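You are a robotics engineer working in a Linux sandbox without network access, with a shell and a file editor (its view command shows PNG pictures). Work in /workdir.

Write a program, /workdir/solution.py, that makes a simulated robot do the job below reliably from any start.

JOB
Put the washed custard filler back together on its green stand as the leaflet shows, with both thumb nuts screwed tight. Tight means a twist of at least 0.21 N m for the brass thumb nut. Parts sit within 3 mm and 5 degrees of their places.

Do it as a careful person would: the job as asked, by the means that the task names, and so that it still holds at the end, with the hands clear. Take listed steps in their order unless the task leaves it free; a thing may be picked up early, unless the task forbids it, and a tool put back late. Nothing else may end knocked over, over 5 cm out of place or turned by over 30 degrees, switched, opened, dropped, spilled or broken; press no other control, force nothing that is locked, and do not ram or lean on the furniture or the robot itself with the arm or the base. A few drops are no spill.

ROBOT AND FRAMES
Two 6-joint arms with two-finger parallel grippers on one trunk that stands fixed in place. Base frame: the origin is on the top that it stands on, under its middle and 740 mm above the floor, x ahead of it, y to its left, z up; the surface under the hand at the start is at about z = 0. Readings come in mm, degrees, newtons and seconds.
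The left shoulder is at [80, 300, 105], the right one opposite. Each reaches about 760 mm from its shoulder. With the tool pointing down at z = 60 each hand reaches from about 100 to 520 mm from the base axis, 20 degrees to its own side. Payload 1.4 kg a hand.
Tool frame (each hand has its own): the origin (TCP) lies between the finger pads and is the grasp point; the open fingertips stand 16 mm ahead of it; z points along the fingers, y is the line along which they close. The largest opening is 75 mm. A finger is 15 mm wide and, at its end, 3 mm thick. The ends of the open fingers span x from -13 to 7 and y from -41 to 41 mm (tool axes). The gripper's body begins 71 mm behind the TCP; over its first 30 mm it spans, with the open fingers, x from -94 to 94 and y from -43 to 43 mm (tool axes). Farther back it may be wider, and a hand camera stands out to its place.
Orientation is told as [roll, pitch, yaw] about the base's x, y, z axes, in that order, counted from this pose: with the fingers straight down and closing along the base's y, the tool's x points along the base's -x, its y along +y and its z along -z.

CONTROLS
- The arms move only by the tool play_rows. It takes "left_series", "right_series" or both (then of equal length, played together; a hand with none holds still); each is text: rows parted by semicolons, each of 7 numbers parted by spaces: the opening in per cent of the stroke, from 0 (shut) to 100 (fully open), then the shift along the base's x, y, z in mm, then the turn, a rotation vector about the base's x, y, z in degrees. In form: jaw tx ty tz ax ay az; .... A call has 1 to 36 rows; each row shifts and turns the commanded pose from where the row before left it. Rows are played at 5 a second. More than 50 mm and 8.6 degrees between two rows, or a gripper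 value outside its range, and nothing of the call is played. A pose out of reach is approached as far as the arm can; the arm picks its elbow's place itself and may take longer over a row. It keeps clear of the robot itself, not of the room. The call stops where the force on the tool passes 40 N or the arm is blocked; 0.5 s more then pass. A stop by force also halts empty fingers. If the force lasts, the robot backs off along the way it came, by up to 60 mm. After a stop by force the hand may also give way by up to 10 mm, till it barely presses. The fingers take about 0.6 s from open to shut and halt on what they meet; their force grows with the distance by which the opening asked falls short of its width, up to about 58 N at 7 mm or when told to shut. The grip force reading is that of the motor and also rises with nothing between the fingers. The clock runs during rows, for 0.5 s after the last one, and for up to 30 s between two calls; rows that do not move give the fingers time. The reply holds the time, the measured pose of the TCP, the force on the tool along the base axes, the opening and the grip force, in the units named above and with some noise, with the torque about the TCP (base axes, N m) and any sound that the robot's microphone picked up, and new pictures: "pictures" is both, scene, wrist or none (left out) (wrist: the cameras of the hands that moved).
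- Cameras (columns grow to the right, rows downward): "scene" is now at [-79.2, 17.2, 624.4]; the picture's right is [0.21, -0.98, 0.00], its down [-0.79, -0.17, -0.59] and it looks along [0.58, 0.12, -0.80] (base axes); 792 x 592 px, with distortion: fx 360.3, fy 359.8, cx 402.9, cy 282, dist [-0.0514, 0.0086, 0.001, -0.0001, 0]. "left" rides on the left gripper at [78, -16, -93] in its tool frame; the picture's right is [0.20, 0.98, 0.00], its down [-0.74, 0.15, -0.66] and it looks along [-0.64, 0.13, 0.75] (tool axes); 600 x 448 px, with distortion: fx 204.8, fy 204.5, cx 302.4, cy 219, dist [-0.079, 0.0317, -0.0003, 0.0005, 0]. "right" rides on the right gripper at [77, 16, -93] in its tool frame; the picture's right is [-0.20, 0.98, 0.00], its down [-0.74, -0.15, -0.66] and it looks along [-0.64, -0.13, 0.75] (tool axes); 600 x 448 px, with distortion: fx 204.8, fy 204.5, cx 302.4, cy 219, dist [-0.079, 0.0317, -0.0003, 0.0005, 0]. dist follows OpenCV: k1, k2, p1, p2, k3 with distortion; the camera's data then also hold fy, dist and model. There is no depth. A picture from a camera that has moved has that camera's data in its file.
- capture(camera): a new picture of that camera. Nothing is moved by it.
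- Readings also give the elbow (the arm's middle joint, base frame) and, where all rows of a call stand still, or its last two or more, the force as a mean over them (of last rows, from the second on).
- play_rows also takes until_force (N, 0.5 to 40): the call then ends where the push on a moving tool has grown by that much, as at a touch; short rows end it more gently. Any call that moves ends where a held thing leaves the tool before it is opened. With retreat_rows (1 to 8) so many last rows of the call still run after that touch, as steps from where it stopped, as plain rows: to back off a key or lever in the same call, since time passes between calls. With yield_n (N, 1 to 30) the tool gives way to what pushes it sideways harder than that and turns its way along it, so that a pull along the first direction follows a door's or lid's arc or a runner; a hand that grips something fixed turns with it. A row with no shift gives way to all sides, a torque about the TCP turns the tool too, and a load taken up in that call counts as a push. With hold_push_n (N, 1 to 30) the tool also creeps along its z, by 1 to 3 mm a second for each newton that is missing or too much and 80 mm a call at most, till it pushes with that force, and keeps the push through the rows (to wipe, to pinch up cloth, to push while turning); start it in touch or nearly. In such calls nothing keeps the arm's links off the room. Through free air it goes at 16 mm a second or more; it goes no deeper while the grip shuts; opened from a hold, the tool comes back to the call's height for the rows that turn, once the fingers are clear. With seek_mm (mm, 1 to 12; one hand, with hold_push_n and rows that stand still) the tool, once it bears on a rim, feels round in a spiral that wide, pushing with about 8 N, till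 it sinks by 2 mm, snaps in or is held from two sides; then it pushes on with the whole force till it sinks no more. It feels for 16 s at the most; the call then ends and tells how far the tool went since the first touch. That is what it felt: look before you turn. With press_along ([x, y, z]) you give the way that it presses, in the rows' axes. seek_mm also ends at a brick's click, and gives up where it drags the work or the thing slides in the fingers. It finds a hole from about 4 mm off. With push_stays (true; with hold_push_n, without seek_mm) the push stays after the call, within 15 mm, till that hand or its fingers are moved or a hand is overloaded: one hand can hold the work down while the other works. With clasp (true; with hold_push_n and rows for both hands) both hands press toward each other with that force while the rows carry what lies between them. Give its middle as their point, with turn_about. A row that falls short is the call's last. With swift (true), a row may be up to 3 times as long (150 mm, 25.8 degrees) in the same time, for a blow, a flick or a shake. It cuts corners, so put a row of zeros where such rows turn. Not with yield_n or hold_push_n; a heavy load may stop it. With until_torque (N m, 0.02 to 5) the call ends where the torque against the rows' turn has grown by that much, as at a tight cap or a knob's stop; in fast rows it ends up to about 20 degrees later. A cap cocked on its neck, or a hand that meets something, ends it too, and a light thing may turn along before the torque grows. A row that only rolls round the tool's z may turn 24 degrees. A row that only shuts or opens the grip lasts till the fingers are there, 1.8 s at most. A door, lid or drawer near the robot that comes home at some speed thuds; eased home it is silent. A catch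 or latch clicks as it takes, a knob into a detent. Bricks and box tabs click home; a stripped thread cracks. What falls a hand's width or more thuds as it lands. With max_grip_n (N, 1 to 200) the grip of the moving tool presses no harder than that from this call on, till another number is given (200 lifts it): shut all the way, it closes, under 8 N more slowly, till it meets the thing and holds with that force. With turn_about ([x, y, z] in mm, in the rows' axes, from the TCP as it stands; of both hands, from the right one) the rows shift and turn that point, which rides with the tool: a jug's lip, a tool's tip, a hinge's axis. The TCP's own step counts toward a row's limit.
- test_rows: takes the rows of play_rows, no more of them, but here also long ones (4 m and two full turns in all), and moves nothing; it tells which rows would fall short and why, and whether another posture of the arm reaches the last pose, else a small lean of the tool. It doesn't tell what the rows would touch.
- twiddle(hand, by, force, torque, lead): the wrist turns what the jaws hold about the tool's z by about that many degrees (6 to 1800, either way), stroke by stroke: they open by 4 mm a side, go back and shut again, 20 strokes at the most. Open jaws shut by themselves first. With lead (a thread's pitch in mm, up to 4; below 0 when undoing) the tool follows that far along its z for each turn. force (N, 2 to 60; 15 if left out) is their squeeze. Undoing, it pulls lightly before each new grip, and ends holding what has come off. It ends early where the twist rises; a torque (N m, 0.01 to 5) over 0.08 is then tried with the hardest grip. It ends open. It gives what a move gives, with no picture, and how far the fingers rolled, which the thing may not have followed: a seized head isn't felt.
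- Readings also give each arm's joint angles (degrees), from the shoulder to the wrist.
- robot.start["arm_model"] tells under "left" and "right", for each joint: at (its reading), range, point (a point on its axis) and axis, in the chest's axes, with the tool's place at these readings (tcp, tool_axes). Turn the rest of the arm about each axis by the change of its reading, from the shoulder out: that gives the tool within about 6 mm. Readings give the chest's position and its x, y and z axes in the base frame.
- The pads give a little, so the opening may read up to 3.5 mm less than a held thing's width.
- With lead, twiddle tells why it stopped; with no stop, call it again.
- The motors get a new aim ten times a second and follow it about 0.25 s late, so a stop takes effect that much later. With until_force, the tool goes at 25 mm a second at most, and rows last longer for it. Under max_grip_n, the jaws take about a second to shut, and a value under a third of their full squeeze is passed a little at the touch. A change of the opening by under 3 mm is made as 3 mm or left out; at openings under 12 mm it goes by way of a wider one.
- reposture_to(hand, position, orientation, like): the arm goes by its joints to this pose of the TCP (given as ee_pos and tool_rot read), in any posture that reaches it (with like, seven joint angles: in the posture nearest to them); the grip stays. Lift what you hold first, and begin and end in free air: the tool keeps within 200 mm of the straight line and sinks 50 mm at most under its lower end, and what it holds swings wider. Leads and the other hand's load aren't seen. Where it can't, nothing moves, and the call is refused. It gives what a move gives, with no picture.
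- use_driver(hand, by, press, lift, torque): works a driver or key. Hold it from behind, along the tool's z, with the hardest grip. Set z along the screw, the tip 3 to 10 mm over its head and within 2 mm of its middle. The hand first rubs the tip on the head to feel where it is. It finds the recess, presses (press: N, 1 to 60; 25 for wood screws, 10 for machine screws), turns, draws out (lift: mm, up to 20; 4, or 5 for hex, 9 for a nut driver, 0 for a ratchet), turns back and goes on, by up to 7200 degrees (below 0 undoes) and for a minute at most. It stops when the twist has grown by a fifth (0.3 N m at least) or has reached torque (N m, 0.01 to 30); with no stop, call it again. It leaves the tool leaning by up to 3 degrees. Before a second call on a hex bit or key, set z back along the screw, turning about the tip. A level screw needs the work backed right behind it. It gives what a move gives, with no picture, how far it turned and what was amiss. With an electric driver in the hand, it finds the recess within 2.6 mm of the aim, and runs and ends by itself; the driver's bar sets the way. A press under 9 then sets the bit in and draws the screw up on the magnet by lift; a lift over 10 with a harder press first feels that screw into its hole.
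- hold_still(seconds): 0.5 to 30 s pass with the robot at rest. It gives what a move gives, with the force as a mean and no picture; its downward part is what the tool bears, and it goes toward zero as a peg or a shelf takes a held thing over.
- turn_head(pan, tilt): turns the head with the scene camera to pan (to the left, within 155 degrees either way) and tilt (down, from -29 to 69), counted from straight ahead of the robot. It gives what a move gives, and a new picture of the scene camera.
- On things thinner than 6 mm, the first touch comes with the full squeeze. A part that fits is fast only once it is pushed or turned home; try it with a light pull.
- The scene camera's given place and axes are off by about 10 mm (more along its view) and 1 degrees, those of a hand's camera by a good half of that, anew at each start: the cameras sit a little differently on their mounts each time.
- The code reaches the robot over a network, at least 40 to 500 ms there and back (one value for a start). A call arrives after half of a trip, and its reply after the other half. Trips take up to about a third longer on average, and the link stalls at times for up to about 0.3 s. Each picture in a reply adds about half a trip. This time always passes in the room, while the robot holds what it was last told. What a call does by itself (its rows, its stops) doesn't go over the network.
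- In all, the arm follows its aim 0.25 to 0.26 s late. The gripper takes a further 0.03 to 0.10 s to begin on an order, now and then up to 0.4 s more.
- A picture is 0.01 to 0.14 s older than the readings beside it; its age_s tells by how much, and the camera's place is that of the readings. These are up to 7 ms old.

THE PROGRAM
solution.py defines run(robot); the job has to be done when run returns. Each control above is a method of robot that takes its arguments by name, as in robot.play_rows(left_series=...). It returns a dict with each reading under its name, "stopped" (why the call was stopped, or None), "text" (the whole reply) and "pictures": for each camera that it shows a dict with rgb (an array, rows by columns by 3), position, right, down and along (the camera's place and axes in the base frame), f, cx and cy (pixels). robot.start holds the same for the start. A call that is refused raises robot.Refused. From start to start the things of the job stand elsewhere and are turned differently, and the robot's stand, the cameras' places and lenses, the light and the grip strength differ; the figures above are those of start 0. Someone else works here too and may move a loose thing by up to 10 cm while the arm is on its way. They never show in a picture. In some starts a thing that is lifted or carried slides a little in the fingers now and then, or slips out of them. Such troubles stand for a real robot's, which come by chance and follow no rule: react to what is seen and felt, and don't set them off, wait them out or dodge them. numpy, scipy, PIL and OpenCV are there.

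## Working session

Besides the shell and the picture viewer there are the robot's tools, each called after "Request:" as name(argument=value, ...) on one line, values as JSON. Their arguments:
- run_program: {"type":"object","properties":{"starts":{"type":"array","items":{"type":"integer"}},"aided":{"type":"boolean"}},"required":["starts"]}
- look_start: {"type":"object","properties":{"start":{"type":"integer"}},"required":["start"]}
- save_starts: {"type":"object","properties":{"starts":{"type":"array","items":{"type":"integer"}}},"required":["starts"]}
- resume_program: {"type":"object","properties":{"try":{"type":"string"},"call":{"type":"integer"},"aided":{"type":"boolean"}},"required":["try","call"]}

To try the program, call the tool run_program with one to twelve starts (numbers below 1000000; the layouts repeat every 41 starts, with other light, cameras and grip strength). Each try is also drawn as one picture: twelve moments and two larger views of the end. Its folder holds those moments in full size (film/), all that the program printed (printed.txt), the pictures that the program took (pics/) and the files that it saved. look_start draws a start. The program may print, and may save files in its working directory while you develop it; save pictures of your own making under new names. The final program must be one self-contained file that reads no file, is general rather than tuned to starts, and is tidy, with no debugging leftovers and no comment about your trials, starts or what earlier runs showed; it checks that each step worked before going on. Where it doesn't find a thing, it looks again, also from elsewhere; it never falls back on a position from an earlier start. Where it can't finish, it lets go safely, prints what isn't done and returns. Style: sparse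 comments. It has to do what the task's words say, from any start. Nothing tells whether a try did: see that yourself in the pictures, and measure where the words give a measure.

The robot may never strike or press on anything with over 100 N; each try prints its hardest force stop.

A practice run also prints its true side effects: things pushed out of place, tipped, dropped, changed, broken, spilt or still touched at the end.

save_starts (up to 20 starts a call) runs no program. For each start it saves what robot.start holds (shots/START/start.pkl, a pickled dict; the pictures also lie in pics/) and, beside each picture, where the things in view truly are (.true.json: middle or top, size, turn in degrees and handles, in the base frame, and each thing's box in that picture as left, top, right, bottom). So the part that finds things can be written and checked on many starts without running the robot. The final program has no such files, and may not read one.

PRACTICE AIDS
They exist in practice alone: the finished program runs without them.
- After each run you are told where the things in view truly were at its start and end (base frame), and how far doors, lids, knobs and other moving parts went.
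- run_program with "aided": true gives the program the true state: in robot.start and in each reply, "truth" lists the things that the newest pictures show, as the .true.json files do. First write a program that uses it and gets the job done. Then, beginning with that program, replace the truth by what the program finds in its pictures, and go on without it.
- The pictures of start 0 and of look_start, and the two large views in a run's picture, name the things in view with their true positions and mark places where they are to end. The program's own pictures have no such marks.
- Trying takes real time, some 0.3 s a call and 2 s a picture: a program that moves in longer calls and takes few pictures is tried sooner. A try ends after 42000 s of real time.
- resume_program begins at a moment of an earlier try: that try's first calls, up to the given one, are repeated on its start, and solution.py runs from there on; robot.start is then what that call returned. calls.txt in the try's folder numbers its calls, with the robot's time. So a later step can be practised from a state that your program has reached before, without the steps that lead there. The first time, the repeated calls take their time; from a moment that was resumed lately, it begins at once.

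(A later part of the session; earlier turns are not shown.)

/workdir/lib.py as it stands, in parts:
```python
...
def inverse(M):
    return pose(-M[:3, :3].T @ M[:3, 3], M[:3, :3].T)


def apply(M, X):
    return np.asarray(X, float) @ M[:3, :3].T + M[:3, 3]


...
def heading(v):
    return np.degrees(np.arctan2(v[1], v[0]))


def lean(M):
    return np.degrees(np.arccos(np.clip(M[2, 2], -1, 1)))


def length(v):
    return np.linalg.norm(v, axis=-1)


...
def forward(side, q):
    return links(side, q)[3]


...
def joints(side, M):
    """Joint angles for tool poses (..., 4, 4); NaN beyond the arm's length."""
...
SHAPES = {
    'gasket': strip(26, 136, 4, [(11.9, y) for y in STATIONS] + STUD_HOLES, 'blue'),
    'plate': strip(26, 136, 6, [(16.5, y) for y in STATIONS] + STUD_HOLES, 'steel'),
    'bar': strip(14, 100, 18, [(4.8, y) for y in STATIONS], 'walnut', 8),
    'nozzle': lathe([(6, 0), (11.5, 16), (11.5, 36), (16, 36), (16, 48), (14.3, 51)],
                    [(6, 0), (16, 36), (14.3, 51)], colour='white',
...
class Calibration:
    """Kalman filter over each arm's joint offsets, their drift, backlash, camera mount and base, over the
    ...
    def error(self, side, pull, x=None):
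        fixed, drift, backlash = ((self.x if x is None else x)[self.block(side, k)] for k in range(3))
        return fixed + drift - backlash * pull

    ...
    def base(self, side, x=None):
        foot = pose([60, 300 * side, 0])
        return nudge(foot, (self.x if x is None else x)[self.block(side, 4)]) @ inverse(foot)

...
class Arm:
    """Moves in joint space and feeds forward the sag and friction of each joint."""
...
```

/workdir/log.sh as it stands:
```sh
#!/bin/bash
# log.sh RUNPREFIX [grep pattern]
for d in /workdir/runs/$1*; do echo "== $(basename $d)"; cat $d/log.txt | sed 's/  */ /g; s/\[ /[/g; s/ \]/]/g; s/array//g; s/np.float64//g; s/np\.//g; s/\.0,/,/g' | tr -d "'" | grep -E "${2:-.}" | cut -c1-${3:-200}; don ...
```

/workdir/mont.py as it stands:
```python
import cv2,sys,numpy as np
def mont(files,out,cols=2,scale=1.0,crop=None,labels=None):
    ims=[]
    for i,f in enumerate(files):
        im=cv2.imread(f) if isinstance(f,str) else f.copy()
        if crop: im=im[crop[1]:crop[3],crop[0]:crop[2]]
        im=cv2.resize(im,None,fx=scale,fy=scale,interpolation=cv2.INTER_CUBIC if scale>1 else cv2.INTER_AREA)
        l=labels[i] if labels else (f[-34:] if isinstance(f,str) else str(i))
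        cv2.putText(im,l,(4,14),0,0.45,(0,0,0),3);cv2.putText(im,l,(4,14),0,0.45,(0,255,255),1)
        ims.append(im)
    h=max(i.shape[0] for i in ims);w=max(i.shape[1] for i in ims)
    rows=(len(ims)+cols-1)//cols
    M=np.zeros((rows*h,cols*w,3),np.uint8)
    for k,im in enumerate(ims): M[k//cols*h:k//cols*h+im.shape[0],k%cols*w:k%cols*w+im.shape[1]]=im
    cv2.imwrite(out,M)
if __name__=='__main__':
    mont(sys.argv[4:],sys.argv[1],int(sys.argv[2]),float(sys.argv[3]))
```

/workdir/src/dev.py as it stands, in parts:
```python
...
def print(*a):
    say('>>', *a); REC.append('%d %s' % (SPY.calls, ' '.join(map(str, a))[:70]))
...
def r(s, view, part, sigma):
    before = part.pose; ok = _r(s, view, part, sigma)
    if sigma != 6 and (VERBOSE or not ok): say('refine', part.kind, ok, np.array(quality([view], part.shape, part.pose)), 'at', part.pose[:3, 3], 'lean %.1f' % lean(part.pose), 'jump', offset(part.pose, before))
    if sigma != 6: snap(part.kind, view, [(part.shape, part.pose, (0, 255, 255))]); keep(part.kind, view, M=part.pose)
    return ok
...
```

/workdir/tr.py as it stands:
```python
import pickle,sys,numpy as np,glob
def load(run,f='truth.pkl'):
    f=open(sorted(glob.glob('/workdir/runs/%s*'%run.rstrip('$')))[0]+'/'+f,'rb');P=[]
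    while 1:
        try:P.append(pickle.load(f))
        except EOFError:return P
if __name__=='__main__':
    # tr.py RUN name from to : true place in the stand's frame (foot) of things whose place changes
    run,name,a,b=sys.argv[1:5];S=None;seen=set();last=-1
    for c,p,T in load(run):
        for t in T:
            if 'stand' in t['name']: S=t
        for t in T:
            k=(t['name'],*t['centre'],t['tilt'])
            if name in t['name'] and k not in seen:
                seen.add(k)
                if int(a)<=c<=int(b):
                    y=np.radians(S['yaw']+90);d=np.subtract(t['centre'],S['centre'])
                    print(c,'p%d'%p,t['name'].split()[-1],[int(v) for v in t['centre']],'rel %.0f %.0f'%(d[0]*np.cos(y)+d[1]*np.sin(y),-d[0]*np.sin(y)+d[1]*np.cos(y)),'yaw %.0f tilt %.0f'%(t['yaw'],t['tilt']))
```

```bash
cd /workdir && cat > /tmp/a.py <<'E'
from tr import load
import numpy as np,glob,json
import pickle
from lib import *
np.set_printoptions(precision=1,suppress=True,linewidth=200)
ck=pickle.load(open('/workdir/runs/058_start21/ck_ready.pkl','rb'));c=Calibration();c.__dict__.update(ck['cal'])
P={p['call']:p for p in load('058_start21','plays.pkl')}
for f in sorted(glob.glob('/workdir/runs/058_start21/v/*held_gasket*')):
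    v=pickle.load(open(f,'rb'));n=v['call']
    if n not in (25,26,27,30,31,94,95,96,166,167,168,235,236,237,374,375,376): continue
    p=P[n];G=inverse(v['tool'])@v['M'];pull=(p['aim']-p['q'])/Arm.SLACK
    T=c.base(-1)@forward(-1,p['q']+c.error(-1,pull));M=T@G
    t=[t for t in v['truth'] if t['name'].endswith('gasket')][0]
    print(n,p['q'],'est',apply(M,[0,0,2]),'%.1f %.1f'%(lean(M),heading(M[:3,1])),'true',t['centre'],t['tilt'],t['yaw'],'err',apply(M,[0,0,2])-t['centre'], G[:3,3])
E
./py /tmp/a.py; ls runs/058_start21/pics | sed -n 30,40p; cat runs/058_start21/pics/017_right.json
```

```text
25 [ 57.5  20.8  64.6  63.   73.3 -25.7] est [283.3  10.1 185.2] 0.6 90.1 true [284.0, 14.0, 184.0] 0 -90.0 err [-0.7 -3.9  1.2] [ 59.3  -0.1 -20.9]
26 [ 46.   45.9  24.1  77.2  73.8 -39.4] est [415.   12.4 187. ] 8.1 90.4 true [405.0, 18.0, 181.0] 7 -89.0 err [10.  -5.6  6. ] [ 59.4  -0.1 -21. ]
27 [ 49.4  35.1  41.4  73.9  70.5 -33.2] est [355.2   8.4 189.8] 0.8 89.7 true [356.0, 12.0, 188.0] 1 -90.0 err [-0.8 -3.6  1.8] [ 59.3  -0.1 -20.8]
30 [ 49.5  32.1  50.7  67.3  71.  -33.4] est [356.2   8.8 172.8] 0.9 89.7 true [358.0, 12.0, 171.0] 1 -90.0 err [-1.8 -3.2  1.8] [ 59.3   0.2 -21.5]
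31 [ 49.3  34.   45.4  70.6  70.8 -33.5] est [357.8   9.8 182.7] 1.0 89.6 true [359.0, 14.0, 181.0] 1 -90.0 err [-1.2 -4.2  1.7] [ 59.3   0.3 -21.7]
94 [ 56.9  21.3  64.2  63.   74.2 -26.7] est [290.3   8.5 184.7] 0.8 -89.6 true [291.0, 12.0, 184.0] 1 91.0 err [-0.7 -3.5  0.7] [ 59.2  -0.4 -21.3]
95 [ 45.6  45.1  25.7  76.   75.5 -39.9] est [421.3   7.5 188.7] 9.5 -89.9 true [413.0, 13.0, 183.0] 9 91.0 err [ 8.3 -5.5  5.7] [ 59.3  -0.4 -21.5]
96 [ 49.7  34.9  42.3  72.9  70.7 -33.1] est [355.3  11.  188.3] 0.9 -89.9 true [356.0, 14.0, 186.0] 1 91.0 err [-0.7 -3.   2.3] [ 59.2  -0.4 -21.3]
166 [ 56.9  22.3  62.2  64.5  73.1 -26. ] est [288.2   9.6 186.1] 0.4 90.5 true [289.0, 13.0, 185.0] 0 -89.0 err [-0.8 -3.4  1.1] [ 60.   -0.7 -20.6]
167 [ 45.7  46.1  23.3  77.2  75.  -39.5] est [421.    8.8 189.8] 9.5 90.1 true [411.0, 14.0, 183.0] 9 -89.0 err [10.  -5.2  6.8] [ 60.1  -0.6 -20.7]
168 [ 49.8  36.7  38.5  75.   70.9 -32.2] est [355.3  12.9 189.8] 0.7 89.7 true [356.0, 15.0, 188.0] 1 -90.0 err [-0.7 -2.1  1.8] [ 60.1  -0.6 -20.6]
235 [ 57.   21.6  63.   63.9  74.2 -26.5] est [289.    8.8 186.2] 0.5 -89.6 true [290.0, 12.0, 185.0] 1 91.0 err [-1.  -3.2  1.2] [ 59.9  -0.4 -20. ]
236 [ 45.5  45.   25.4  75.5  75.8 -39.7] est [425.4   6.8 190.3] 10.1 -90.6 true [417.0, 12.0, 184.0] 10 90.0 err [ 8.4 -5.2  6.3] [ 60.1  -0.4 -20.2]
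237 [ 49.8  34.9  41.6  73.6  70.8 -32.5] est [353.   10.2 189.4] 0.6 -90.2 true [354.0, 13.0, 187.0] 0 90.0 err [-1.  -2.8  2.4] [ 60.   -0.4 -20. ]
374 [ 48.4   9.3  76.3  77.1  79.2 -38.1] est [288.5   8.3 185.3] 0.6 -90.0 true [288.0, 12.0, 185.0] 0 91.0 err [ 0.5 -3.7  0.3] [-61.    0.2  33. ]
375 [ 36.7  30.5  47.8  82.2  81.3 -50.7] est [417.7   8.9 183.8] 6.8 -89.8 true [418.0, 12.0, 183.0] 7 91.0 err [-0.3 -3.1  0.8] [-61.    0.3  33. ]
376 [ 41.7  20.4  61.7  82.5  77.7 -44.3] est [344.1   8.9 185.4] 0.3 -90.2 true [345.0, 12.0, 185.0] 0 90.0 err [-0.9 -3.1  0.4] [-61.    0.3  33. ]
026_scene.png
027_right.json
027_right.png
030_right.json
030_right.png
032_right.json
032_right.png
038_right.json
038_right.png
040_right.json
040_right.pngcat: runs/058_start21/pics/017_right.json: No such file or directory
```

```bash
cd /workdir && cat > solution.py <<'E'
def show(r):
    print(r['time_s'], r['right_ee_pos'], r['right_tool_rot'], r['right_joint angles'], r['right_ft_force'], [(t['centre'], t['tilt'], t['yaw']) for t in r.get('truth', []) if 'gasket' in t['name']], {k: (p.get('age_s'), p['position']) for k, p in r.get('pictures', {}).items()})
def run(robot):
    show(robot.start); print(robot.start['text'][:900])
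    for k in range(3):
        show(robot.play_rows(right_series='0 0 0 0 0 0 0', pictures='wrist'))
    for k in range(4):
        show(robot.play_rows(right_series='0 -3 -3 0 0 0 0;0 0 0 0 0 0 0', pictures='wrist'))
E
python - <<'E'
import pickle
s=pickle.load(open('/workdir/shots/21/start.pkl','rb'))
print([j['range'] for j in s['arm_model']['right']['joints']] if 'joints' in s['arm_model']['right'] else s['arm_model']['right'])
E
```

```text
{'at': [0.54, 26.09, 0.0, 73.55, 81.6, 89.47, 0.76], 'range': [[-148.0, 173.0], [-88.0, 118.0], [0.0, 0.0], [2.0, 175.0], [-88.0, 88.0], [2.0, 178.0], [-118.0, 118.0]], 'point': [[60.0, -300.0, -40.9], [80.0, -299.8, 0.0], [80.0, -299.8, 0.0], [196.1, -298.7, 237.1], [447.7, -296.3, 255.2], [485.6, -296.0, 180.4], [445.3, -296.0, 146.0]], 'axis': [[0.0, 0.0, 1.0], [-0.0094, 1.0, 0.0], [0.0, 0.0, 0.0], [-0.0094, 1.0, 0.0], [-0.0094, 1.0, 0.0], [-0.9997, -0.0094, 0.0217], [-0.0217, 0.009, -0.9997]], 'slides': [False, False, False, False, False, False, False], 'tcp': [398.5, -294.7, 16.0], 'tool_axes': [[-0.9998, 0.0039, 0.0218], [0.0041, 1.0, 0.0089], [-0.0217, 0.009, -0.9997]]}
```

Request:
resume_program(try="058_start21", call=26, aided=true)

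```text
start 21: the program ran to its end; ended at 145 s after 7 calls; force stops 0; side effects: filler gasket is still touched; picture: runs/059_start21/film.png
truly, at the start (base frame, mm): custard filler stand middle [347.0, 14.0, 84.0], turned -90.0 degrees; white nozzle middle [380.0, 473.0, 26.0], turned 16.0 degrees; white nozzle middle [120.0, 136.0, 26.0], turned -97.0 degrees; white nozzle middle [538.0, 247.0, 26.0], turned -145.0 degrees; blue gasket middle [305.0, -310.0, 18.0], turned -90.0 degrees; red valve middle [295.0, 370.0, 42.0], turned -90.0 degrees; red valve middle [295.0, 300.0, 42.0], turned -90.0 degrees; red valve middle [295.0, 230.0, 42.0], turned -90.0 degrees; amber barrel middle [237.0, 229.0, 31.0], turned 116.0 degrees; amber barrel middle [527.0, 347.0, 31.0], turned 170.0 degrees; amber barrel middle [203.0, 101.0, 31.0], turned -25.0 degrees; clamp plate middle [395.0, -310.0, 19.0], turned -90.0 degrees; wooden push bar middle [558.0, -343.0, 9.0], turned 80.0 degrees; black piston middle [447.0, 133.0, 44.0], turned 12.0 degrees; black piston middle [508.0, -147.0, 44.0], turned -99.0 degrees; black piston middle [410.0, 292.0, 44.0], turned 71.0 degrees
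truly, at the end (base frame, mm): custard filler stand middle [347.0, 14.0, 84.0], turned -90.0 degrees; white nozzle middle [380.0, 473.0, 26.0], turned 16.0 degrees; white nozzle middle [120.0, 136.0, 26.0], turned -97.0 degrees; white nozzle middle [538.0, 247.0, 26.0], turned -145.0 degrees; blue gasket middle [401.0, 3.0, 166.0], turned -89.0 degrees; red valve middle [295.0, 370.0, 42.0], turned -90.0 degrees; red valve middle [295.0, 300.0, 42.0], turned -90.0 degrees; red valve middle [295.0, 230.0, 42.0], turned -90.0 degrees; amber barrel middle [237.0, 229.0, 31.0], turned 116.0 degrees; amber barrel middle [527.0, 347.0, 31.0], turned 170.0 degrees; amber barrel middle [203.0, 101.0, 31.0], turned -25.0 degrees; clamp plate middle [395.0, -310.0, 19.0], turned -90.0 degrees; wooden push bar middle [558.0, -343.0, 9.0], turned 80.0 degrees; black piston middle [447.0, 133.0, 44.0], turned 12.0 degrees; black piston middle [508.0, -147.0, 44.0], turned -99.0 degrees; black piston middle [410.0, 292.0, 44.0], turned 71.0 degrees
135.1 [408.1, 89.0, 207.0] [-11.4, -34.5, 93.8] [46.0, 46.0, 0.0, 24.1, 77.2, 73.8, -39.5] [-2.5, -2.1, -1.8] [([405.0, 18.0, 181.0], 7, -89.0)] {'right': (0.04, array([381.7, -27.6, 236.6]))}
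time_s: 135.1
left_ee_pos: [283.3, 299.1, 463.3]
left_tool_rot: [-34.9, -89.0, 34.6]
left_ft_force: [0.0, -0.8, -2.5]
left_moment: [0.04, 0.08, 0.04]
left_opening: 75.0
left_grasp_force: 0.0
left_joint angles: [-0.6, -42.1, 0.0, 89.7, 43.2, 89.0, 0.5]
left_elbow: [-97.0, 298.0, 301.1]
right_ee_pos: [408.1, 89.0, 207.0]
right_tool_rot: [-11.4, -34.5, 93.8]
right_ft_force: [-2.5, -2.1, -1.8]
right_moment: [0.04, -0.02, -0.04]
right_opening: 51.1
right_grasp_force: 26.2
right_joint angles: [46.0, 46.0, 0.0, 24.1, 77.2, 73.8, -39.5]
right_elbow: [206.0, -149.0, 289.1]
right joints allow a turn about the tool's z of: [0.0, -70.0]
chest position: [0.1, 0.1, 104.9]
chest axes: [[1.0, 0.0, 0.0], [0.0, 1.0, 0.0], [0.0, 0.0, 1.0]]
head pan, tilt: [8.0, 52.9]
136.4 [407.0, 87.8, 206.7] [-11.1, -34.3, 93.6] [46.0, 46.0, 0.0, 24.0, 77.7, 73.8, -39.4] [-2.1, -2.3, -2.3] [([404.0, 17.0, 181.0], 7, -89.0)] {'right': (0.027, array([380.5, -28.7, 236.8]))}
137.6 [407.0, 87.8, 206.7] [-11.1, -34.3, 93.6] [46.0, 46.0, 0.0, 23.9, 77.7, 73.8, -39.4] [-2.8, -3.4, -3.0] [([404.0, 17.0, 181.0], 7, -89.0)] {'right': (0.024, array([380.5, -28.7, 236.8]))}
138.8 [407.0, 87.8, 206.7] [-11.1, -34.3, 93.6] [46.0, 46.0, 0.0, 23.9, 77.7, 73.8, -39.4] [-2.6, -2.4, -2.2] [([404.0, 17.0, 181.0], 7, -89.0)] {'right': (0.045, array([380.5, -28.7, 236.8]))}
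140.2 [404.2, 86.0, 182.5] [-7.9, -31.9, 91.8] [46.1, 45.5, 0.0, 29.7, 75.9, 73.7, -39.3] [3.2, 3.5, 1.7] [([404.0, 13.0, 160.0], 5, -89.0)] {'right': (0.045, array([379.3, -28.8, 218.6]))}
141.8 [401.3, 82.5, 185.3] [-8.2, -32.3, 92.0] [46.0, 42.4, 0.0, 34.9, 73.4, 73.7, -39.3] [3.9, 4.4, 2.0] [([405.0, 9.0, 164.0], 6, -89.0)] {'right': (0.032, array([376.4, -32.7, 220.5]))}
143.2 [397.6, 79.6, 185.4] [-8.2, -32.2, 92.0] [46.1, 40.3, 0.0, 38.5, 71.9, 73.7, -39.3] [3.4, 4.0, 1.6] [([404.0, 6.0, 165.0], 6, -89.0)] {'right': (0.036, array([373. , -35.7, 220.9]))}
144.7 [395.3, 76.6, 186.4] [-8.2, -32.2, 92.1] [46.0, 38.7, 0.0, 41.1, 70.9, 73.7, -39.3] [4.1, 3.8, 1.9] [([401.0, 3.0, 166.0], 6, -89.0)] {'right': (0.033, array([370.6, -38.7, 221.6]))}
```

```bash
cd /workdir && cat > /tmp/a.py <<'E'
from tr import load
import numpy as np,glob,json,os
import pickle
from lib import *
np.set_printoptions(precision=1,suppress=True,linewidth=200)
for d in sorted(glob.glob('/workdir/runs/05[458]_*')):
    cks=sorted(glob.glob(d+'/ck_*.pkl'),key=os.path.getmtime)
    ck=pickle.load(open(cks[-1],'rb'));c=Calibration();c.__dict__.update(ck['cal'])
    f=open(d+'/plays.pkl','rb');P={}
    while 1:
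        try:p=pickle.load(f);P[p['call']]=p
        except EOFError:break
    R={1:[],-1:[]}
    for f in sorted(glob.glob(d+'/v/*held_*')):
        v=pickle.load(open(f,'rb'));n=v['call'];k=f.split('_')[-1][:-4]
        if n not in P: continue
        p=P[n];s=p['side'];G=inverse(v['tool'])@v['M'];pull=(p['aim']-p['q'])/Arm.SLACK
        q=p['q']+c.error(s,pull);T=c.base(s)@forward(s,q);X=apply(T@G,SHAPES[k].centre)
        ts=[t for t in v['truth'] if t['name'].endswith(k)]
        if not ts: continue
        t=min(ts,key=lambda t:length(t['centre']-X))
        need=np.nan_to_num(abs(joints(s,T)-q).max(),nan=99)
        R[s].append((p['q'][2],need,*(X-t['centre']),*(T-forward(s,q))[:3,3],n))
    allq=np.array([p['q'][2] for p in P.values()])
    for s in R:
        if len(R[s])<4: continue
        A=np.array(R[s]);m=np.median(A[:,2:5],0);A[:,2:5]-=m
        i=A[:,0].argmin();j=A[:,1].argmax()
        print(d[14:],s,'q3min %.0f'%allq.min(),*['| q3 %.0f need %.0f err %s corr %s'%(A[k,0],A[k,1],A[k,2:5].round().astype(int),A[k,5:8].round().astype(int)) for k in sorted({i,j})])
E
./py /tmp/a.py | sed 's/  */ /g'
```

```text
054_start1 -1 q3min 57 | q3 79 need 3 err [0 0 0] corr [15 -8 -1] | q3 57 need 2 err [1 0 0] corr [15 -8 0]
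054_start13 1 q3min 49 | q3 90 need 2 err [ 0 0 -1] corr [-7 -1 4] | q3 58 need 2 err [0 0 0] corr [-7 -1 4]
054_start13 -1 q3min 49 | q3 69 need 1 err [0 1 0] corr [ 4 -2 -2] | q3 62 need 1 err [0 0 0] corr [ 4 -2 -1]
054_start17 1 q3min 26 | q3 27 need 99 err [ 1 -2 0] corr [7 0 4] | q3 26 need 99 err [ 2 -1 1] corr [7 0 4]
054_start17 -1 q3min 26 | q3 61 need 4 err [0 1 1] corr [-12 2 5]
054_start19 1 q3min 25 | q3 37 need 1 err [0 0 0] corr [-5 -4 0] | q3 75 need 2 err [0 0 0] corr [-6 -4 0]
054_start19 -1 q3min 25 | q3 55 need 1 err [ 0 -1 0] corr [ 8 -6 2] | q3 146 need 5 err [0 1 0] corr [ 7 -6 1]
054_start2 -1 q3min 32 | q3 32 need 10 err [1 0 1] corr [6 4 3]
054_start22 1 q3min 21 | q3 57 need 1 err [0 0 0] corr [2 0 1] | q3 84 need 1 err [ 1 -1 0] corr [ 2 0 -1]
054_start22 -1 q3min 21 | q3 40 need 7 err [ 0 -2 0] corr [10 -2 1]
054_start36 1 q3min 30 | q3 65 need 4 err [0 0 0] corr [10 0 5] | q3 62 need 3 err [ 0 -1 1] corr [10 0 3]
054_start5 1 q3min 25 | q3 30 need 1 err [0 0 0] corr [ 0 -1 3] | q3 29 need 1 err [0 1 0] corr [ 0 -1 3]
054_start5 -1 q3min 25 | q3 44 need 3 err [0 1 1] corr [10 2 -3]
054_start6 1 q3min 29 | q3 59 need 3 err [0 0 0] corr [-5 2 2]
054_start8 1 q3min 18 | q3 31 need 11 err [-4 2 2] corr [-19 4 -1]
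054_start8 -1 q3min 18 | q3 76 need 3 err [ 0 0 -1] corr [-14 -2 3] | q3 109 need 5 err [0 1 0] corr [-15 -2 2]
055_start1 1 q3min 17 | q3 45 need 4 err [0 0 0] corr [ 4 -5 1]
055_start1 -1 q3min 17 | q3 54 need 2 err [0 0 0] corr [13 -8 -6] | q3 76 need 3 err [0 0 0] corr [13 -8 -7]
055_start10 1 q3min 30 | q3 67 need 3 err [ 0 1 -1] corr [-8 1 6]
055_start11 1 q3min 27 | q3 38 need 5 err [ 0 -1 1] corr [11 0 1]
055_start11 -1 q3min 27 | q3 27 need 99 err [0 0 1] corr [7 2 0]
055_start13 1 q3min 38 | q3 58 need 2 err [0 0 0] corr [-7 -2 5] | q3 73 need 2 err [-1 0 0] corr [-7 -2 2]
055_start13 -1 q3min 38 | q3 70 need 1 err [ 1 1 -1] corr [ 4 -3 -2] | q3 51 need 1 err [0 0 0] corr [ 4 -3 0]
055_start14 1 q3min 25 | q3 77 need 3 err [0 0 0] corr [-9 4 10] | q3 65 need 2 err [ 1 0 -1] corr [-10 5 10]
055_start14 -1 q3min 25 | q3 31 need 6 err [0 1 0] corr [ 4 -1 5] | q3 30 need 6 err [-1 0 0] corr [ 4 -1 4]
055_start2 1 q3min 18 | q3 54 need 4 err [-1 0 0] corr [-5 5 3]
055_start2 -1 q3min 18 | q3 25 need 99 err [2 0 2] corr [6 3 2]
055_start23 1 q3min 20 | q3 38 need 6 err [0 0 0] corr [7 0 6]
055_start23 -1 q3min 20 | q3 59 need 4 err [0 1 0] corr [-13 -1 5]
055_start24 1 q3min 18 | q3 40 need 3 err [ 0 -1 1] corr [ 2 -3 3]
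055_start24 -1 q3min 18 | q3 29 need 6 err [ 1 0 -1] corr [-9 4 2]
055_start27 1 q3min 17 | q3 60 need 3 err [0 0 0] corr [-8 0 4]
055_start36 1 q3min 19 | q3 62 need 2 err [-1 -1 -1] corr [10 1 0] | q3 67 need 3 err [0 0 1] corr [10 1 2]
055_start9 1 q3min 29 | q3 29 need 1 err [0 0 0] corr [0 1 3]
055_start9 -1 q3min 29 | q3 42 need 5 err [0 0 0] corr [-9 -1 4]
058_start12 1 q3min 18 | q3 63 need 6 err [0 0 1] corr [20 4 1] | q3 112 need 7 err [ 9 6 -6] corr [20 4 0]
058_start15 1 q3min 27 | q3 56 need 2 err [0 0 1] corr [-5 2 13] | q3 64 need 2 err [1 0 1] corr [-4 2 14]
058_start15 -1 q3min 27 | q3 29 need 4 err [ 0 -1 1] corr [ 4 -8 -2]
058_start16 1 q3min 29 | q3 72 need 3 err [0 1 0] corr [-9 -1 -3]
058_start18 1 q3min 37 | q3 62 need 1 err [ 6 -340 28] corr [ 1 -4 -2]
058_start20 -1 q3min 24 | q3 25 need 1 err [1 0 0] corr [ 1 -2 3] | q3 24 need 1 err [1 1 0] corr [ 1 -2 2]
058_start21 1 q3min 23 | q3 52 need 1 err [ 0 -1 0] corr [-6 -2 2] | q3 108 need 3 err [ 0 1 -3] corr [-6 -2 2]
058_start21 -1 q3min 23 | q3 23 need 99 err [ 9 -2 4] corr [14 -6 2]
058_start3 1 q3min 24 | q3 47 need 2 err [0 1 1] corr [-3 -1 2]
058_start3 -1 q3min 24 | q3 65 need 1 err [1 1 0] corr [-5 0 1] | q3 149 need 2 err [-1 0 -1] corr [-5 0 1]
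058_start4 1 q3min 19 | q3 27 need 2 err [0 0 0] corr [3 2 5] | q3 26 need 1 err [0 0 0] corr [3 2 4]
058_start4 -1 q3min 19 | q3 56 need 2 err [0 0 1] corr [-6 -2 9]
058_start7 1 q3min 30 | q3 76 need 3 err [0 0 0] corr [-11 0 7] | q3 44 need 2 err [0 0 1] corr [-8 1 2]
```

```bash
cd /workdir; cat > pl.py <<'E'
from tr import load
import numpy as np,sys
np.set_printoptions(precision=1,suppress=True,linewidth=200)
for p in load(sys.argv[1],'plays.pkl'):
    if int(sys.argv[2])<=p['call']<=int(sys.argv[3]): print(p['call'],p['side'],p['held'],p['q'].round().astype(int),(p['aim']-p['q']),p['force'].round().astype(int),p['foot'][:3,3],p['ok'])
E
python pl.py 058_start16 118 132 | sed 's/  */ /g'; sed -n 120,125p runs/058_start16/calls.txt; ./log.sh 058_start10 'DROP|adopt|doubt|relay|pick|>>|back_off|on_seat|enter|!!' 150 | head -60
```

```text
118 1 None [ 5 11 103 72 74 86] [ 0.7 0.4 1. -0.7 0.9 0.8] [0 1 1] [ 0. 30.7 91.1] True
119 1 None [ 5 11 103 73 74 86] [ 0.7 0.3 1.3 -1.1 1. 1. ] [-1 0 1] [-0.4 29.2 93. ] True
120 1 None [ 5 11 103 72 74 86] [ 0.5 0.3 1.2 -0.9 0.9 0.8] [1 1 2] [-0.9 30.2 92.5] True
121 1 gasket [ 4 4 93 83 71 85] [-0.3 -2.7 -2. 0.3 0.4 -0.2] [ 1 -5 -8] [ 1. 3.7 170. ] True
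122 1 gasket [ 6 15 78 93 74 82] [ -0.1 0.7 -2.4 -11.2 -0.5 5.5] [-11 2 -3] [-13.6 3.7 171.7] True
123 1 gasket [ 6 15 78 92 74 80] [-0.2 0. -0.4 -7.7 -0.3 2.6] [-5 0 -3] [-17.4 4.5 171.4] True
124 1 gasket [ 6 15 78 92 74 78] [-0.1 0.1 -0.5 -6.7 0. 2.2] [-6 0 -1] [-20.8 5. 171.2] True
125 1 gasket [ 6 15 78 91 74 76] [-0.2 0. -0.4 -6.1 0.2 2. ] [-4 -1 -1] [-23.3 5.8 171.5] True
126 1 gasket [ 6 16 78 90 74 75] [-0.2 -0. -0.4 -5.7 0.3 1.5] [-5 -2 -1] [-25.1 6. 171.4] True
127 1 gasket [ 6 15 78 90 73 74] [-0.2 0.1 -0.4 -5.2 0.3 1.3] [-2 -2 -1] [-26.9 6.5 171.8] True
128 1 gasket [ 6 16 78 90 73 73] [-0.2 -0. -0.3 -5. 0.3 1.2] [-4 -2 -2] [-28. 6.7 172. ] True
129 1 gasket [ 6 16 78 89 73 72] [-0.2 -0.1 -0.3 -4.6 0.3 1.3] [-4 -2 -2] [-29.6 7.2 172. ] True
130 1 gasket [ 6 16 78 89 73 72] [-0.2 -0.1 -0.3 -4.4 0.2 0.8] [-3 -1 -2] [-30.2 7.1 172. ] True
131 1 gasket [ 6 16 78 89 73 72] [-0.1 -0. -0.4 -4.3 0.3 0.6] [-4 -2 -3] [-30.5 7.3 171.8] True
132 1 gasket [ 6 16 78 89 73 72] [-0.1 -0.1 -0.3 -4.3 0.2 0.6] [-3 0 -2] [-30.8 7.3 171.6] True
120 430.5 s play_rows
121 434.7 s play_rows
122 436.9 s play_rows
123 439.0 s play_rows
124 440.6 s play_rows
125 442.2 s play_rows
== 058_start10
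[18 93s p12] doubt (nozzle, [510, 397, 14.0], review)
[74 139s p14] pick (nut, left, [157, 450, -0.0], 17)
[78 152s p15] enter (nut, ([0.2, 0.2, 0.]))
[81 156s p16] on_seat (nut, 122, -0.5)
[259 198s p18] !! play_rows None {right hand out of reach, approached as far as the arm can: "row 1 (row 1: the arm would meet the robots body; short 
[259 198s p18] >> the right hand has met something
[262 200s p18] back_off True
[793 298s p20] pick (bar, right, [107, 102, 0.0], 17/44)
[794 301s p20] !! play_rows stopped in row 9 (right hand): the held thing left the tool; the commanded pose is now the measured one {}
[794 301s p20] >> the bar is not in the fingers
[798 307s p21] doubt (bar, [222, 21, 9.0], recover)
[798 307s p21] adopt bar [194. 54. 16.] lean 3 match 1.93
[1357 412s p23] >> no free way for the right arm
[1368 445s p25] pick (nut, left, [22, 139, -1.0], 17)
[1372 462s p26] enter (nut, ([-0.1, -0.1, 0.]))
[1375 466s p27] on_seat (nut, -122, -0.3)
[1376 471s p27] >> Not done: 1 x gasket not in place, 3 x nozzle not in place, 3 x valve not in place, 3 x barrel not in place, 1 x plate not in place
```

```bash
cd /workdir && ./log.sh 058_start51 'DROP|adopt|doubt|relay|pick|>>|back_off|on_seat|enter|!!' 150 | head -40; python pl.py 058_start10 785 798 | sed 's/  */ /g'; python tr.py 058_start10 bar 0 2000; ls runs/058_start10/o | tr '\n' ' '; cd runs/058_start10; python /workdir/mont.py /tmp/m.png 3 0.6 o/012_scan.jpg o/019_bar.jpg o/020_bar.jpg 
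```

```text
== 058_start51
[53 149s p18] pick (nut, left, [162, 441, -0.0], 17)
[56 160s p19] enter (nut, ([-0.1, 0.1, 0.]))
[59 164s p20] on_seat (nut, 122, -0.3)
[171 204s p23] !! play_rows None {right hand out of reach, approached as far as the arm can: "row 5 (row 5: the arm would meet the robots body; short 
[171 204s p23] >> the right hand has met something
[174 206s p23] back_off True
[676 307s p26] !! play_rows stopped in row 8 (right hand): the held thing left the tool; the commanded pose is now the measured one {}
[676 307s p26] >> the bar is not in the fingers
[680 312s p27] doubt (bar, [113, 98, 45.0], recover)
[680 312s p27] adopt bar [115. 101. 9.] lean 4 match 1.88
[841 372s p30] >> no free way for the right arm
[843 378s p30] >> no free way for the right arm
[855 415s p32] pick (nut, left, [24, 133, -1.0], 17)
[859 430s p33] enter (nut, ([-0.3, 0.1, 0.]))
[862 434s p34] on_seat (nut, -122, 0.2)
[863 439s p34] >> Not done: 1 x gasket not in place, 3 x nozzle not in place, 3 x valve not in place, 3 x barrel not in place, 1 x plate not in place,
785 -1 None [ 86 34 60 66 84 -17] [-1. 0.6 -2.1 2. -2. -1.2] [-1 -4 -2] [-263.2 -89.9 107.6] True
786 -1 None [ 85 32 75 52 84 -18] [-0.2 1.1 0.8 -1.1 0.4 -0.9] [0 0 1] [-254. -94.6 56.4] True
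787 -1 None [ 87 32 77 50 85 -17] [ 0.2 1.3 1. -0.9 0.4 0.3] [0 0 1] [-260.6 -93.1 44. ] True
788 -1 None [ 87 33 83 43 84 -17] [ 0. 1.4 0.7 -1.1 -0.7 -0.5] [1 0 1] [-260.2 -95.5 16.1] True
789 -1 None [ 87 33 84 41 84 -17] [ 0.5 1.5 0.3 -0.3 0.8 0.5] [0 1 1] [-258.6 -93.8 9.6] True
790 -1 None [ 87 33 84 42 84 -17] [ 0.3 1.3 0.5 -0.7 0.6 0.2] [ 1 -2 4] [-261.2 -94.9 9.3] True
791 -1 None [ 87 33 84 42 84 -17] [ 0.4 1.2 0.5 -0.5 0.7 0.3] [ 1 -1 5] [-259.7 -93.1 9.3] True
792 -1 None [ 87 33 84 42 84 -17] [ 0.1 1.1 0.6 -0.7 0.5 0.1] [ 0 -2 1] [-262. -93.5 8.9] True
793 -1 bar [ 87 31 77 50 84 -17] [-0.3 -1.7 -0.8 0.6 -0.1 -0.5] [ 0 0 -3] [-247.9 -134.8 42.8] True
794 -1 bar [63 17 91 48 89 6] [0. 0. 0. 0. 0. 0.] [0 1 0] [-130.9 -214.1 76.9] False
795 -1 bar [63 17 91 48 89 6] [ 0. 0. 0. -0. 0. 0.] [-1 0 0] [-130.9 -214.1 76.9] True
796 -1 bar [63 17 91 48 89 6] [ 0. 0. 0. -0. 0. 0.] [0 0 0] [-130.9 -214.1 76.9] True
797 -1 bar [63 17 91 48 89 6] [-0. 0. -0. -0. -0. -0.] [0 0 0] [-131. -214.1 76.8] True
798 -1 None [63 17 81 57 89 5] [-0.3 0.8 -0.7 0.6 0.1 -0.1] [-2 -3 -2] [-106.4 -175.5 130.2] True
1 p0 barrel [555, 657, 31] rel 187 434 yaw -22 tilt 0
1 p0 barrel [350, 680, 31] rel -18 454 yaw 99 tilt 0
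1 p0 barrel [434, 465, 31] rel 70 240 yaw 61 tilt 0
1 p0 bar [109, 97, 9] rel -249 -133 yaw -76 tilt 0
792 p20 bar [108, 97, 9] rel -250 -133 yaw -75 tilt 0
793 p20 bar [108, 98, 61] rel -250 -132 yaw -76 tilt 11
794 p20 bar [196, 50, 13] rel -161 -179 yaw -121 tilt 0
000_stand.jpg 001_scan.jpg 001_stand.jpg 002_scan.jpg 002_stand.jpg 003_scan.jpg 003_stand.jpg 004_scan.jpg 004_stand.jpg 005_scan.jpg 005_stand.jpg 006_nozzle.jpg 006_scan.jpg 006_stand.jpg 007_scan.jpg 007_stand.jpg 008_scan.jpg 008_stand.jpg 009_scan.jpg 009_stand.jpg 010_scan.jpg 010_stand.jpg 011_stand.jpg 012_scan.jpg 012_stand.jpg 013_nut.jpg 014_nut.jpg 015_held.jpg 015_stand.jpg 016_seat.jpg 016_stand.jpg 019_bar.jpg 019_stand.jpg 020_bar.jpg 020_stand.jpg 021_scan.jpg 021_stand.jpg 023_nut.jpg 023_stand.jpg 024_nut.jpg 024_stand.jpg 025_nut.jpg 025_stand.jpg 026_held.jpg 026_stand.jpg 027_seat.jpg 027_stand.jpg 
```

View /tmp/m.png

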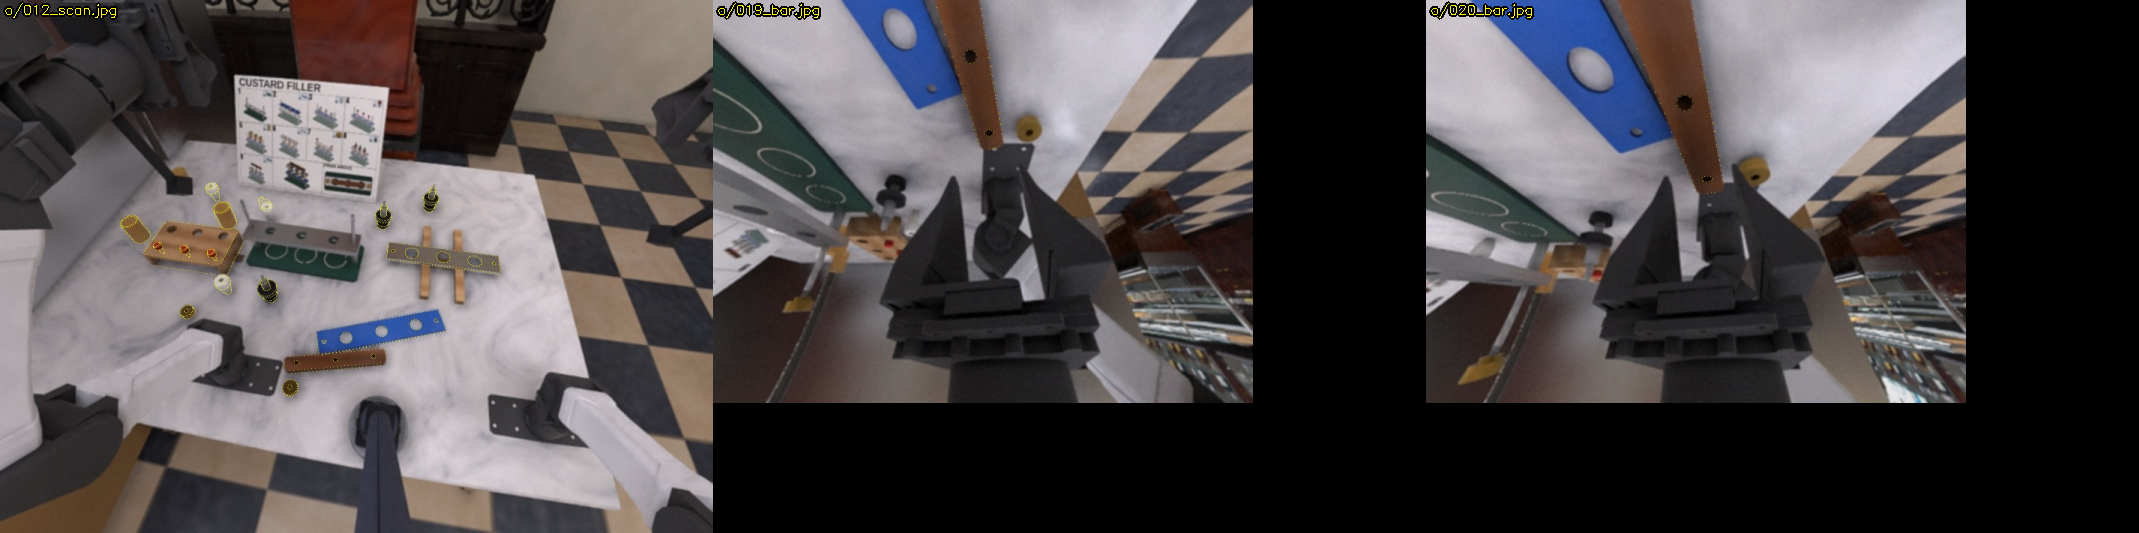

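```bash
cd /workdir && ./log.sh 058_start18 'DROP|adopt|doubt|relay|pick|>>|back_off|!!' 130 | tail -42 | head -30; python tr.py 058_start18 valve 100 2000 | head -30
```

```text
[102 372s p40] DROP valve [332. 246. 186.]
[103 374s p40] !! play_rows None {heard: thud}
[103 374s p40] >> dropped
[107 380s p41] doubt (valve, [331, 247, 17.0], recover)
[109 385s p42] adopt valve [130. 256. 42.] lean 0 match 1.93
[119 408s p44] pick (valve, left, [293, 398, 25.0], 10)
[136 451s p48] pick (valve, left, [294, 468, 24.0], 10)
[166 517s p54] >> the valve is not in the fingers
[170 523s p55] doubt (valve, [135, 263, 41.0], recover)
[170 523s p55] adopt valve [132. 264. 41.] lean 0 match 2.05
[180 539s p58] !! play_rows None {left hand out of reach, approached as far as the arm can: "row 2 (row 2: the arm would meet the 
[180 539s p58] >> the left arm was stopped: it fell short
[183 542s p58] back_off True
[195 566s p60] pick (barrel, left, [168, 216, -0.0], 10)
[203 588s p62] relay (barrel, True, [175, -125, 31.0], 0)
[231 636s p66] >> the valve is not in the fingers
[235 642s p67] doubt (valve, [135, 262, 40.0], recover)
[235 642s p67] adopt valve [134. 264. 41.] lean 0 match 2.06
[240 646s p68] >> the valve cannot be taken as planned
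[244 651s p68] relay (valve, False, [140, 263, 41.0], 0)
[244 651s p68] relay (valve, False, [140, 263, 41.0], 0)
[244 651s p68] doubt (valve, [140, 263, 41.0], make_way)
[244 651s p68] >> no way to bring the valve
[246 684s p69] adopt valve [138. 267. 41.] lean 0 match 2.10
[256 703s p71] >> the valve is not in the fingers
[260 709s p72] doubt (valve, [135, 266, 40.0], recover)
[260 709s p72] adopt valve [131. 267. 41.] lean 0 match 1.92
[285 754s p76] >> the valve is not in the fingers
[289 761s p77] doubt (valve, [136, 264, 40.0], recover)
[289 761s p77] adopt valve [134. 263. 41.] lean 0 match 2.04
100 p40 valve [295, 329, 42] rel -53 246 yaw -90 tilt 0
101 p40 valve [295, 329, 82] rel -53 246 yaw -90 tilt 0
102 p40 valve [334, 249, 186] rel -15 165 yaw -120 tilt 12
103 p40 valve [147, 276, 18] rel -202 196 yaw -96 tilt 179
```

```bash
cd /workdir && sed -n 100,200p src/p2_shapes.py
```

```text
        if not self.planes:
            rays = eye - curves[:, :3]
            curves = curves[abs((rays * curves[:, 3:]).sum(1)) < .93 * length(rays)]
        return curves if self.clear else curves[~self.hides(curves[:, :3], eye)]


def lathe(profile, rings=(), **more):
    return Shape(turned(profile), edges=[ring(*p) for p in rings], **more)


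def strip(half_x, half_y, height, holes, colour, corner=3):
    edges = [edge for z in (0, height) for edge in border(half_x, half_y, z, corner) + [ring(r, z, y) for r, y in holes]]
    return Shape(hulls=[box((-half_x, half_x), (-half_y, half_y), (0, height))], edges=edges, colour=colour)


STATIONS, STUDS = (-76, 0, 76), (-122, 122)
SHELF, BARREL_TOP, CLAMPED, STUD_TOP = 80, 146, 152, 168
FOOT, BOARD = box((-55, 55), (-140, 140), (0, 8)), box((-27, 27), (-136, 136), (66, SHELF))
STAND = Shape(
    [c for y in STUDS for c in turned([(9, 8), (9, 66), (4, 66), (4, 167), (3, STUD_TOP)], y)],
    [FOOT, BOARD],
    border(55, 140, 0, 14) + border(55, 140, 8, 14) + border(27, 136, 66) + border(27, 136, SHELF)
    + [ring(11.5, SHELF, y) for y in STATIONS] + [ring(3, STUD_TOP, y) for y in STUDS],
    'green', Shape(hulls=[FOOT]))
STUD_HOLES = [(4.4, y) for y in STUDS]
PISTON_HEAD = [(14, 0), (16, 4), (16, 13), (6, 13), (6, 33.4), (21, 33.4), (21, 42.5)]
SHAPES = {
    'gasket': strip(26, 136, 4, [(11.9, y) for y in STATIONS] + STUD_HOLES, 'blue'),
    'plate': strip(26, 136, 6, [(16.5, y) for y in STATIONS] + STUD_HOLES, 'steel'),
    'bar': strip(14, 100, 18, [(4.8, y) for y in STATIONS], 'walnut', 8),
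    'nozzle': lathe([(6, 0), (11.5, 16), (11.5, 36), (16, 36), (16, 48), (14.3, 51)],
                    [(6, 0), (16, 36), (14.3, 51)], colour='white',
                    marks=[ring(14.3, 51), *[ring(5.9, 51)] * 3, *[ring(3.7, 0)] * 4]),
    'valve': lathe([(2, 0), (3.6, 3.3), (3.6, 21.7), (8.8, 21.7), (8.8, 32.6), (7, 34.8)],
                   [(2, 0), (8.8, 21.7), (8.8, 32.6), (7, 34.8)], colour='red'),
    'barrel': lathe([(21.5, 0), (21.5, 62)], [(21.5, 0), (21.5, 62), (17.8, 62)], colour='amber'),
    'nut': lathe([(8.8, 0), (8.8, 5), (14, 5), (14, 17)], [(8.8, 0), (14, 5), (14, 17)],
                 colour='brass', marks=[ring(4.2, 17), ring(4.2, 17), ring(5, 0)]),
    'piston': lathe(PISTON_HEAD + [(8, 42.5), (8, 69.5), (4.2, 69.5), (4.2, 84), (2.2, 87)],
                    [(14, 0), (16, 13), (21, 33.4), (21, 42.5), (8, 42.5), (8, 69.5)],
                    colour='black', painted=lathe(PISTON_HEAD)),
    'rack': strip(55.5, 100, 46, [], 'beech'),
}
PLATED_STAND = Shape(STAND.cones, [FOOT, BOARD, box((-26, 26), (-136, 136), (BARREL_TOP, CLAMPED))],
                     [STAND.edges, SHAPES['plate'].edges + np.r_[BARREL_TOP * UP, 0, 0, 0]], 'green', STAND.painted)

# Each row: which finger (0 is the body), then both ends of an edge of the right gripper.
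GRIPPER_EDGES = np.array([
    (-1, 8.3, -1.0, 9.7, 8.2, -4.3, -8.7), (-1, 7.7, -5.2, -12.4, 6.7, -23.5, -53.1),
    (-1, -7.7, 0.8, 10.5, -51.1, -2.1, -36.6), (-1, 3.7, -0.1, 15.1, -4.7, -0.1, 14.9),
    (1, 1.5, 0, 14.4, -12.6, 0.1, 4.6), (1, -17.4, 0.2, -1.7, -50.1, 2.5, -36.6),
    (1, 8.3, 2.5, 9.4, 7.9, 6.6, -12.6), (1, 6.9, 8.1, -15.5, 3.6, 27.3, -54.3),
    (1, 6.3, 25.2, -55.8, 6.4, 25.2, -62.3), (-1, 6.6, -22.5, -57, 7.3, -21.7, -70.4),
    (0, -10.2, 4.1, -66.7, -12.2, 27.8, -66.2), (0, -7.2, -41.4, -82.9, -7.2, -41.5, -86.9),
    (0, -8.1, 36, -81.4, -9.8, 36.4, -84.9)])
# Sections of a finger: z, its x range, its thickness.
FINGER = [(15.5, (-6, 6), 2.5), (9, (-10, 8.3), 3), (-11, (-26, 8.3), 7), (-55, (-68, 8), 27), (-72, (-90, 8), 27)]
PAD = np.array([0., 0., 9.])
MOUNTS = {1: pose([76.5, -16.4, -94.4], turn([-34.36, -27.94, 74.7])),
          -1: pose([77.9, 15.8, -94.0], turn([-29.5, -36.23, 96.82]))}


@lru_cache(maxsize=None)
def fingers(opening):
    sections = [[box(xs, (s * opening / 2, s * (opening / 2 + thick)), [z]) for z, xs, thick in FINGER]
                for s in (-1, 1)]
    return Shape(hulls=[np.vstack(part) for f in sections for part in (f[:3], f[2:])], step=7)


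@lru_cache(maxsize=None)
def palm(side):
    barrel = np.vstack([ring(30, -90)[::3, :3], ring(30, -190)[::3, :3]]) - [44, 0, 0]
    return Shape(hulls=[box((-94, 8), (-43, 43), (-90, -66)), barrel], step=10)


@lru_cache(maxsize=None)
def camera(side):
    body = apply(MOUNTS[side], box((-15, 15), (-15, 15), (-28, 2)))
    return Shape(hulls=[body, np.vstack([body[0::2] / 2 + body.mean(0) / 2, box([-16], (-8, 8), (-150, -100))])])


def gripper_edges(side, opening):
    shift = np.outer(GRIPPER_EDGES[:, 0], [0, opening / 2, 0])
    ends = [(GRIPPER_EDGES[:, k:k + 3] + shift) * [1, -side, 1] for k in (1, 4)]
    return Shape(hulls=[np.vstack(ends)], edges=[line(a, b, 2.5) for a, b in zip(*ends)], clear=True)


LINKS = [Shape(hulls=[box((-34, 34), (-36, 36), (-30, 230)), box((-42, 42), (-48, 48), (190, 305))], step=22),
         Shape(hulls=[box((-35, 75), (-45, 45), (-35, 98)), box((60, 275), (-32, 32), (28, 92))], step=22),
         Shape(hulls=[box((-36, 36), (-36, 36), (-105, 30))], step=16)]
PEDESTAL = Shape([(44, 0, 44, 60, 0), (52, 60, 52, 135, 0)], [box((-38, 38), (-102, 102), (0, 12))])
MAST = Shape([(46, 0, 46, 25, 0)], [np.vstack([box((-25, 25), (-25, 25), [0]), box((-130, -60), (-30, 30), [560])])])
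RAILS = Shape(hulls=[box((-125, 100), (y - 10, y + 10), (0, 16)) for y in (-38, 38)], colour='beech', edges=[
    line([-125, y, 16], [100, y, 16]) for y in (-48, -28, 28, 48)] + [
    line([x, y - 9, 16], [x, y + 9, 16], 3) for x in (-125, 100) for y in (-38, 38)])
LEAFLET = Shape(
    hulls=[np.vstack([box((0, 190), (-212, 212), [0]), box((152, 162), (-212, 212), [264])])], clear=True,
    edges=[line([x, -208, z], [x, 208, z]) for x, z in ((0, 0), (152, 264))]
    + [line([0, y, 0], [152, y, 264]) for y in (-212, 212)])
WALL = Shape(hulls=[box((-500, 500), (0, 60), (0, 700))])
DOT = Shape(hulls=[box((-1, 1), (-1, 1), (-1, 1))])
```

```bash
cd /workdir && for r in 046 049 050 051 052 053 054 055 057 058; do for d in runs/${r}_*; do [ -f $d/log.txt ] && grep -B3 -H "held thing left\|is not in the fingers" $d/log.txt | grep -E "left the tool|not in the fingers|pick" | head -5 | sed 's/runs.//; s/.log.txt//; s/; the commanded.*//; s/  */ /g' | cut -c1-130; done; done
```

```text
046_start3:[788 1903s p174] !! play_rows stopped in row 6 (left hand): the held thing left the tool
046_start3:[788 1903s p174] >> the barrel is not in the fingers
046_start4-[52 186s p23] pick ('nozzle', 'right', [183.0, -102.0, 1.0], '10')
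046_start4:[232 810s p56] !! play_rows stopped in row 17 (right hand): the held thing left the tool
046_start4:[236 822s p57] >> the nozzle is not in the fingers
046_start4:[443 1311s p113] >> the valve is not in the fingers
046_start4:[453 1331s p116] >> the valve is not in the fingers
054_start22:[554 1504s p119] >> the bar is not in the fingers
054_start8:[622 1558s p117] !! play_rows stopped in row 9 (right hand): the held thing left the tool
054_start8:[622 1558s p117] >> the bar is not in the fingers
055_start13-[43 205s p30] pick ('gasket', 'right', [252.0, -313.0, 17.0], '10/-0')
055_start13:[47 217s p32] !! play_rows stopped in row 5 (right hand): the held thing left the tool
055_start23:[565 1555s p122] >> the bar is not in the fingers
055_start24-[209 621s p65] pick ('barrel', 'left', [484.0, 451.0, -1.0], '17')
055_start24:[210 624s p66] !! play_rows stopped in row 10 (left hand): the held thing left the tool
055_start24:[210 624s p66] >> the barrel is not in the fingers
055_start27-[157 481s p55] pick ('barrel', 'left', [84.0, 564.0, 1.0], '17')
055_start27:[158 483s p56] !! play_rows stopped in row 8 (left hand): the held thing left the tool
055_start27:[158 483s p56] >> the barrel is not in the fingers
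055_start27-[170 510s p59] pick ('barrel', 'left', [276.0, 634.0, 1.0], '17')
055_start27:[171 510s p60] !! play_rows stopped in row 1 (left hand): the held thing left the tool
055_start9:[253 852s p82] !! play_rows stopped in row 8 (left hand): the held thing left the tool
055_start9:[253 852s p82] >> the nut is not in the fingers
058_start10-[793 298s p20] pick ('bar', 'right', [107.0, 102.0, 0.0], '17/44')
058_start10:[794 301s p20] !! play_rows stopped in row 9 (right hand): the held thing left the tool
058_start10:[794 301s p20] >> the bar is not in the fingers
058_start12-[150 474s p60] pick ('valve', 'left', [290.0, 573.0, 24.0], '10')
058_start12:[151 478s p61] !! play_rows stopped in row 14 (left hand): the held thing left the tool
058_start12:[151 478s p61] >> the valve is not in the fingers
058_start12:[164 505s p65] >> the valve is not in the fingers
058_start12:[195 588s p77] >> the valve is not in the fingers
058_start18:[166 517s p54] >> the valve is not in the fingers
058_start18:[231 636s p66] >> the valve is not in the fingers
058_start18:[256 703s p71] >> the valve is not in the fingers
058_start18:[285 754s p76] >> the valve is not in the fingers
058_start18:[301 780s p79] >> the valve is not in the fingers
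058_start3:[365 1153s p125] !! play_rows stopped in row 7 (right hand): the held thing left the tool
058_start3:[365 1153s p125] >> the bar is not in the fingers
058_start51:[676 307s p26] !! play_rows stopped in row 8 (right hand): the held thing left the tool
058_start51:[676 307s p26] >> the bar is not in the fingers
```

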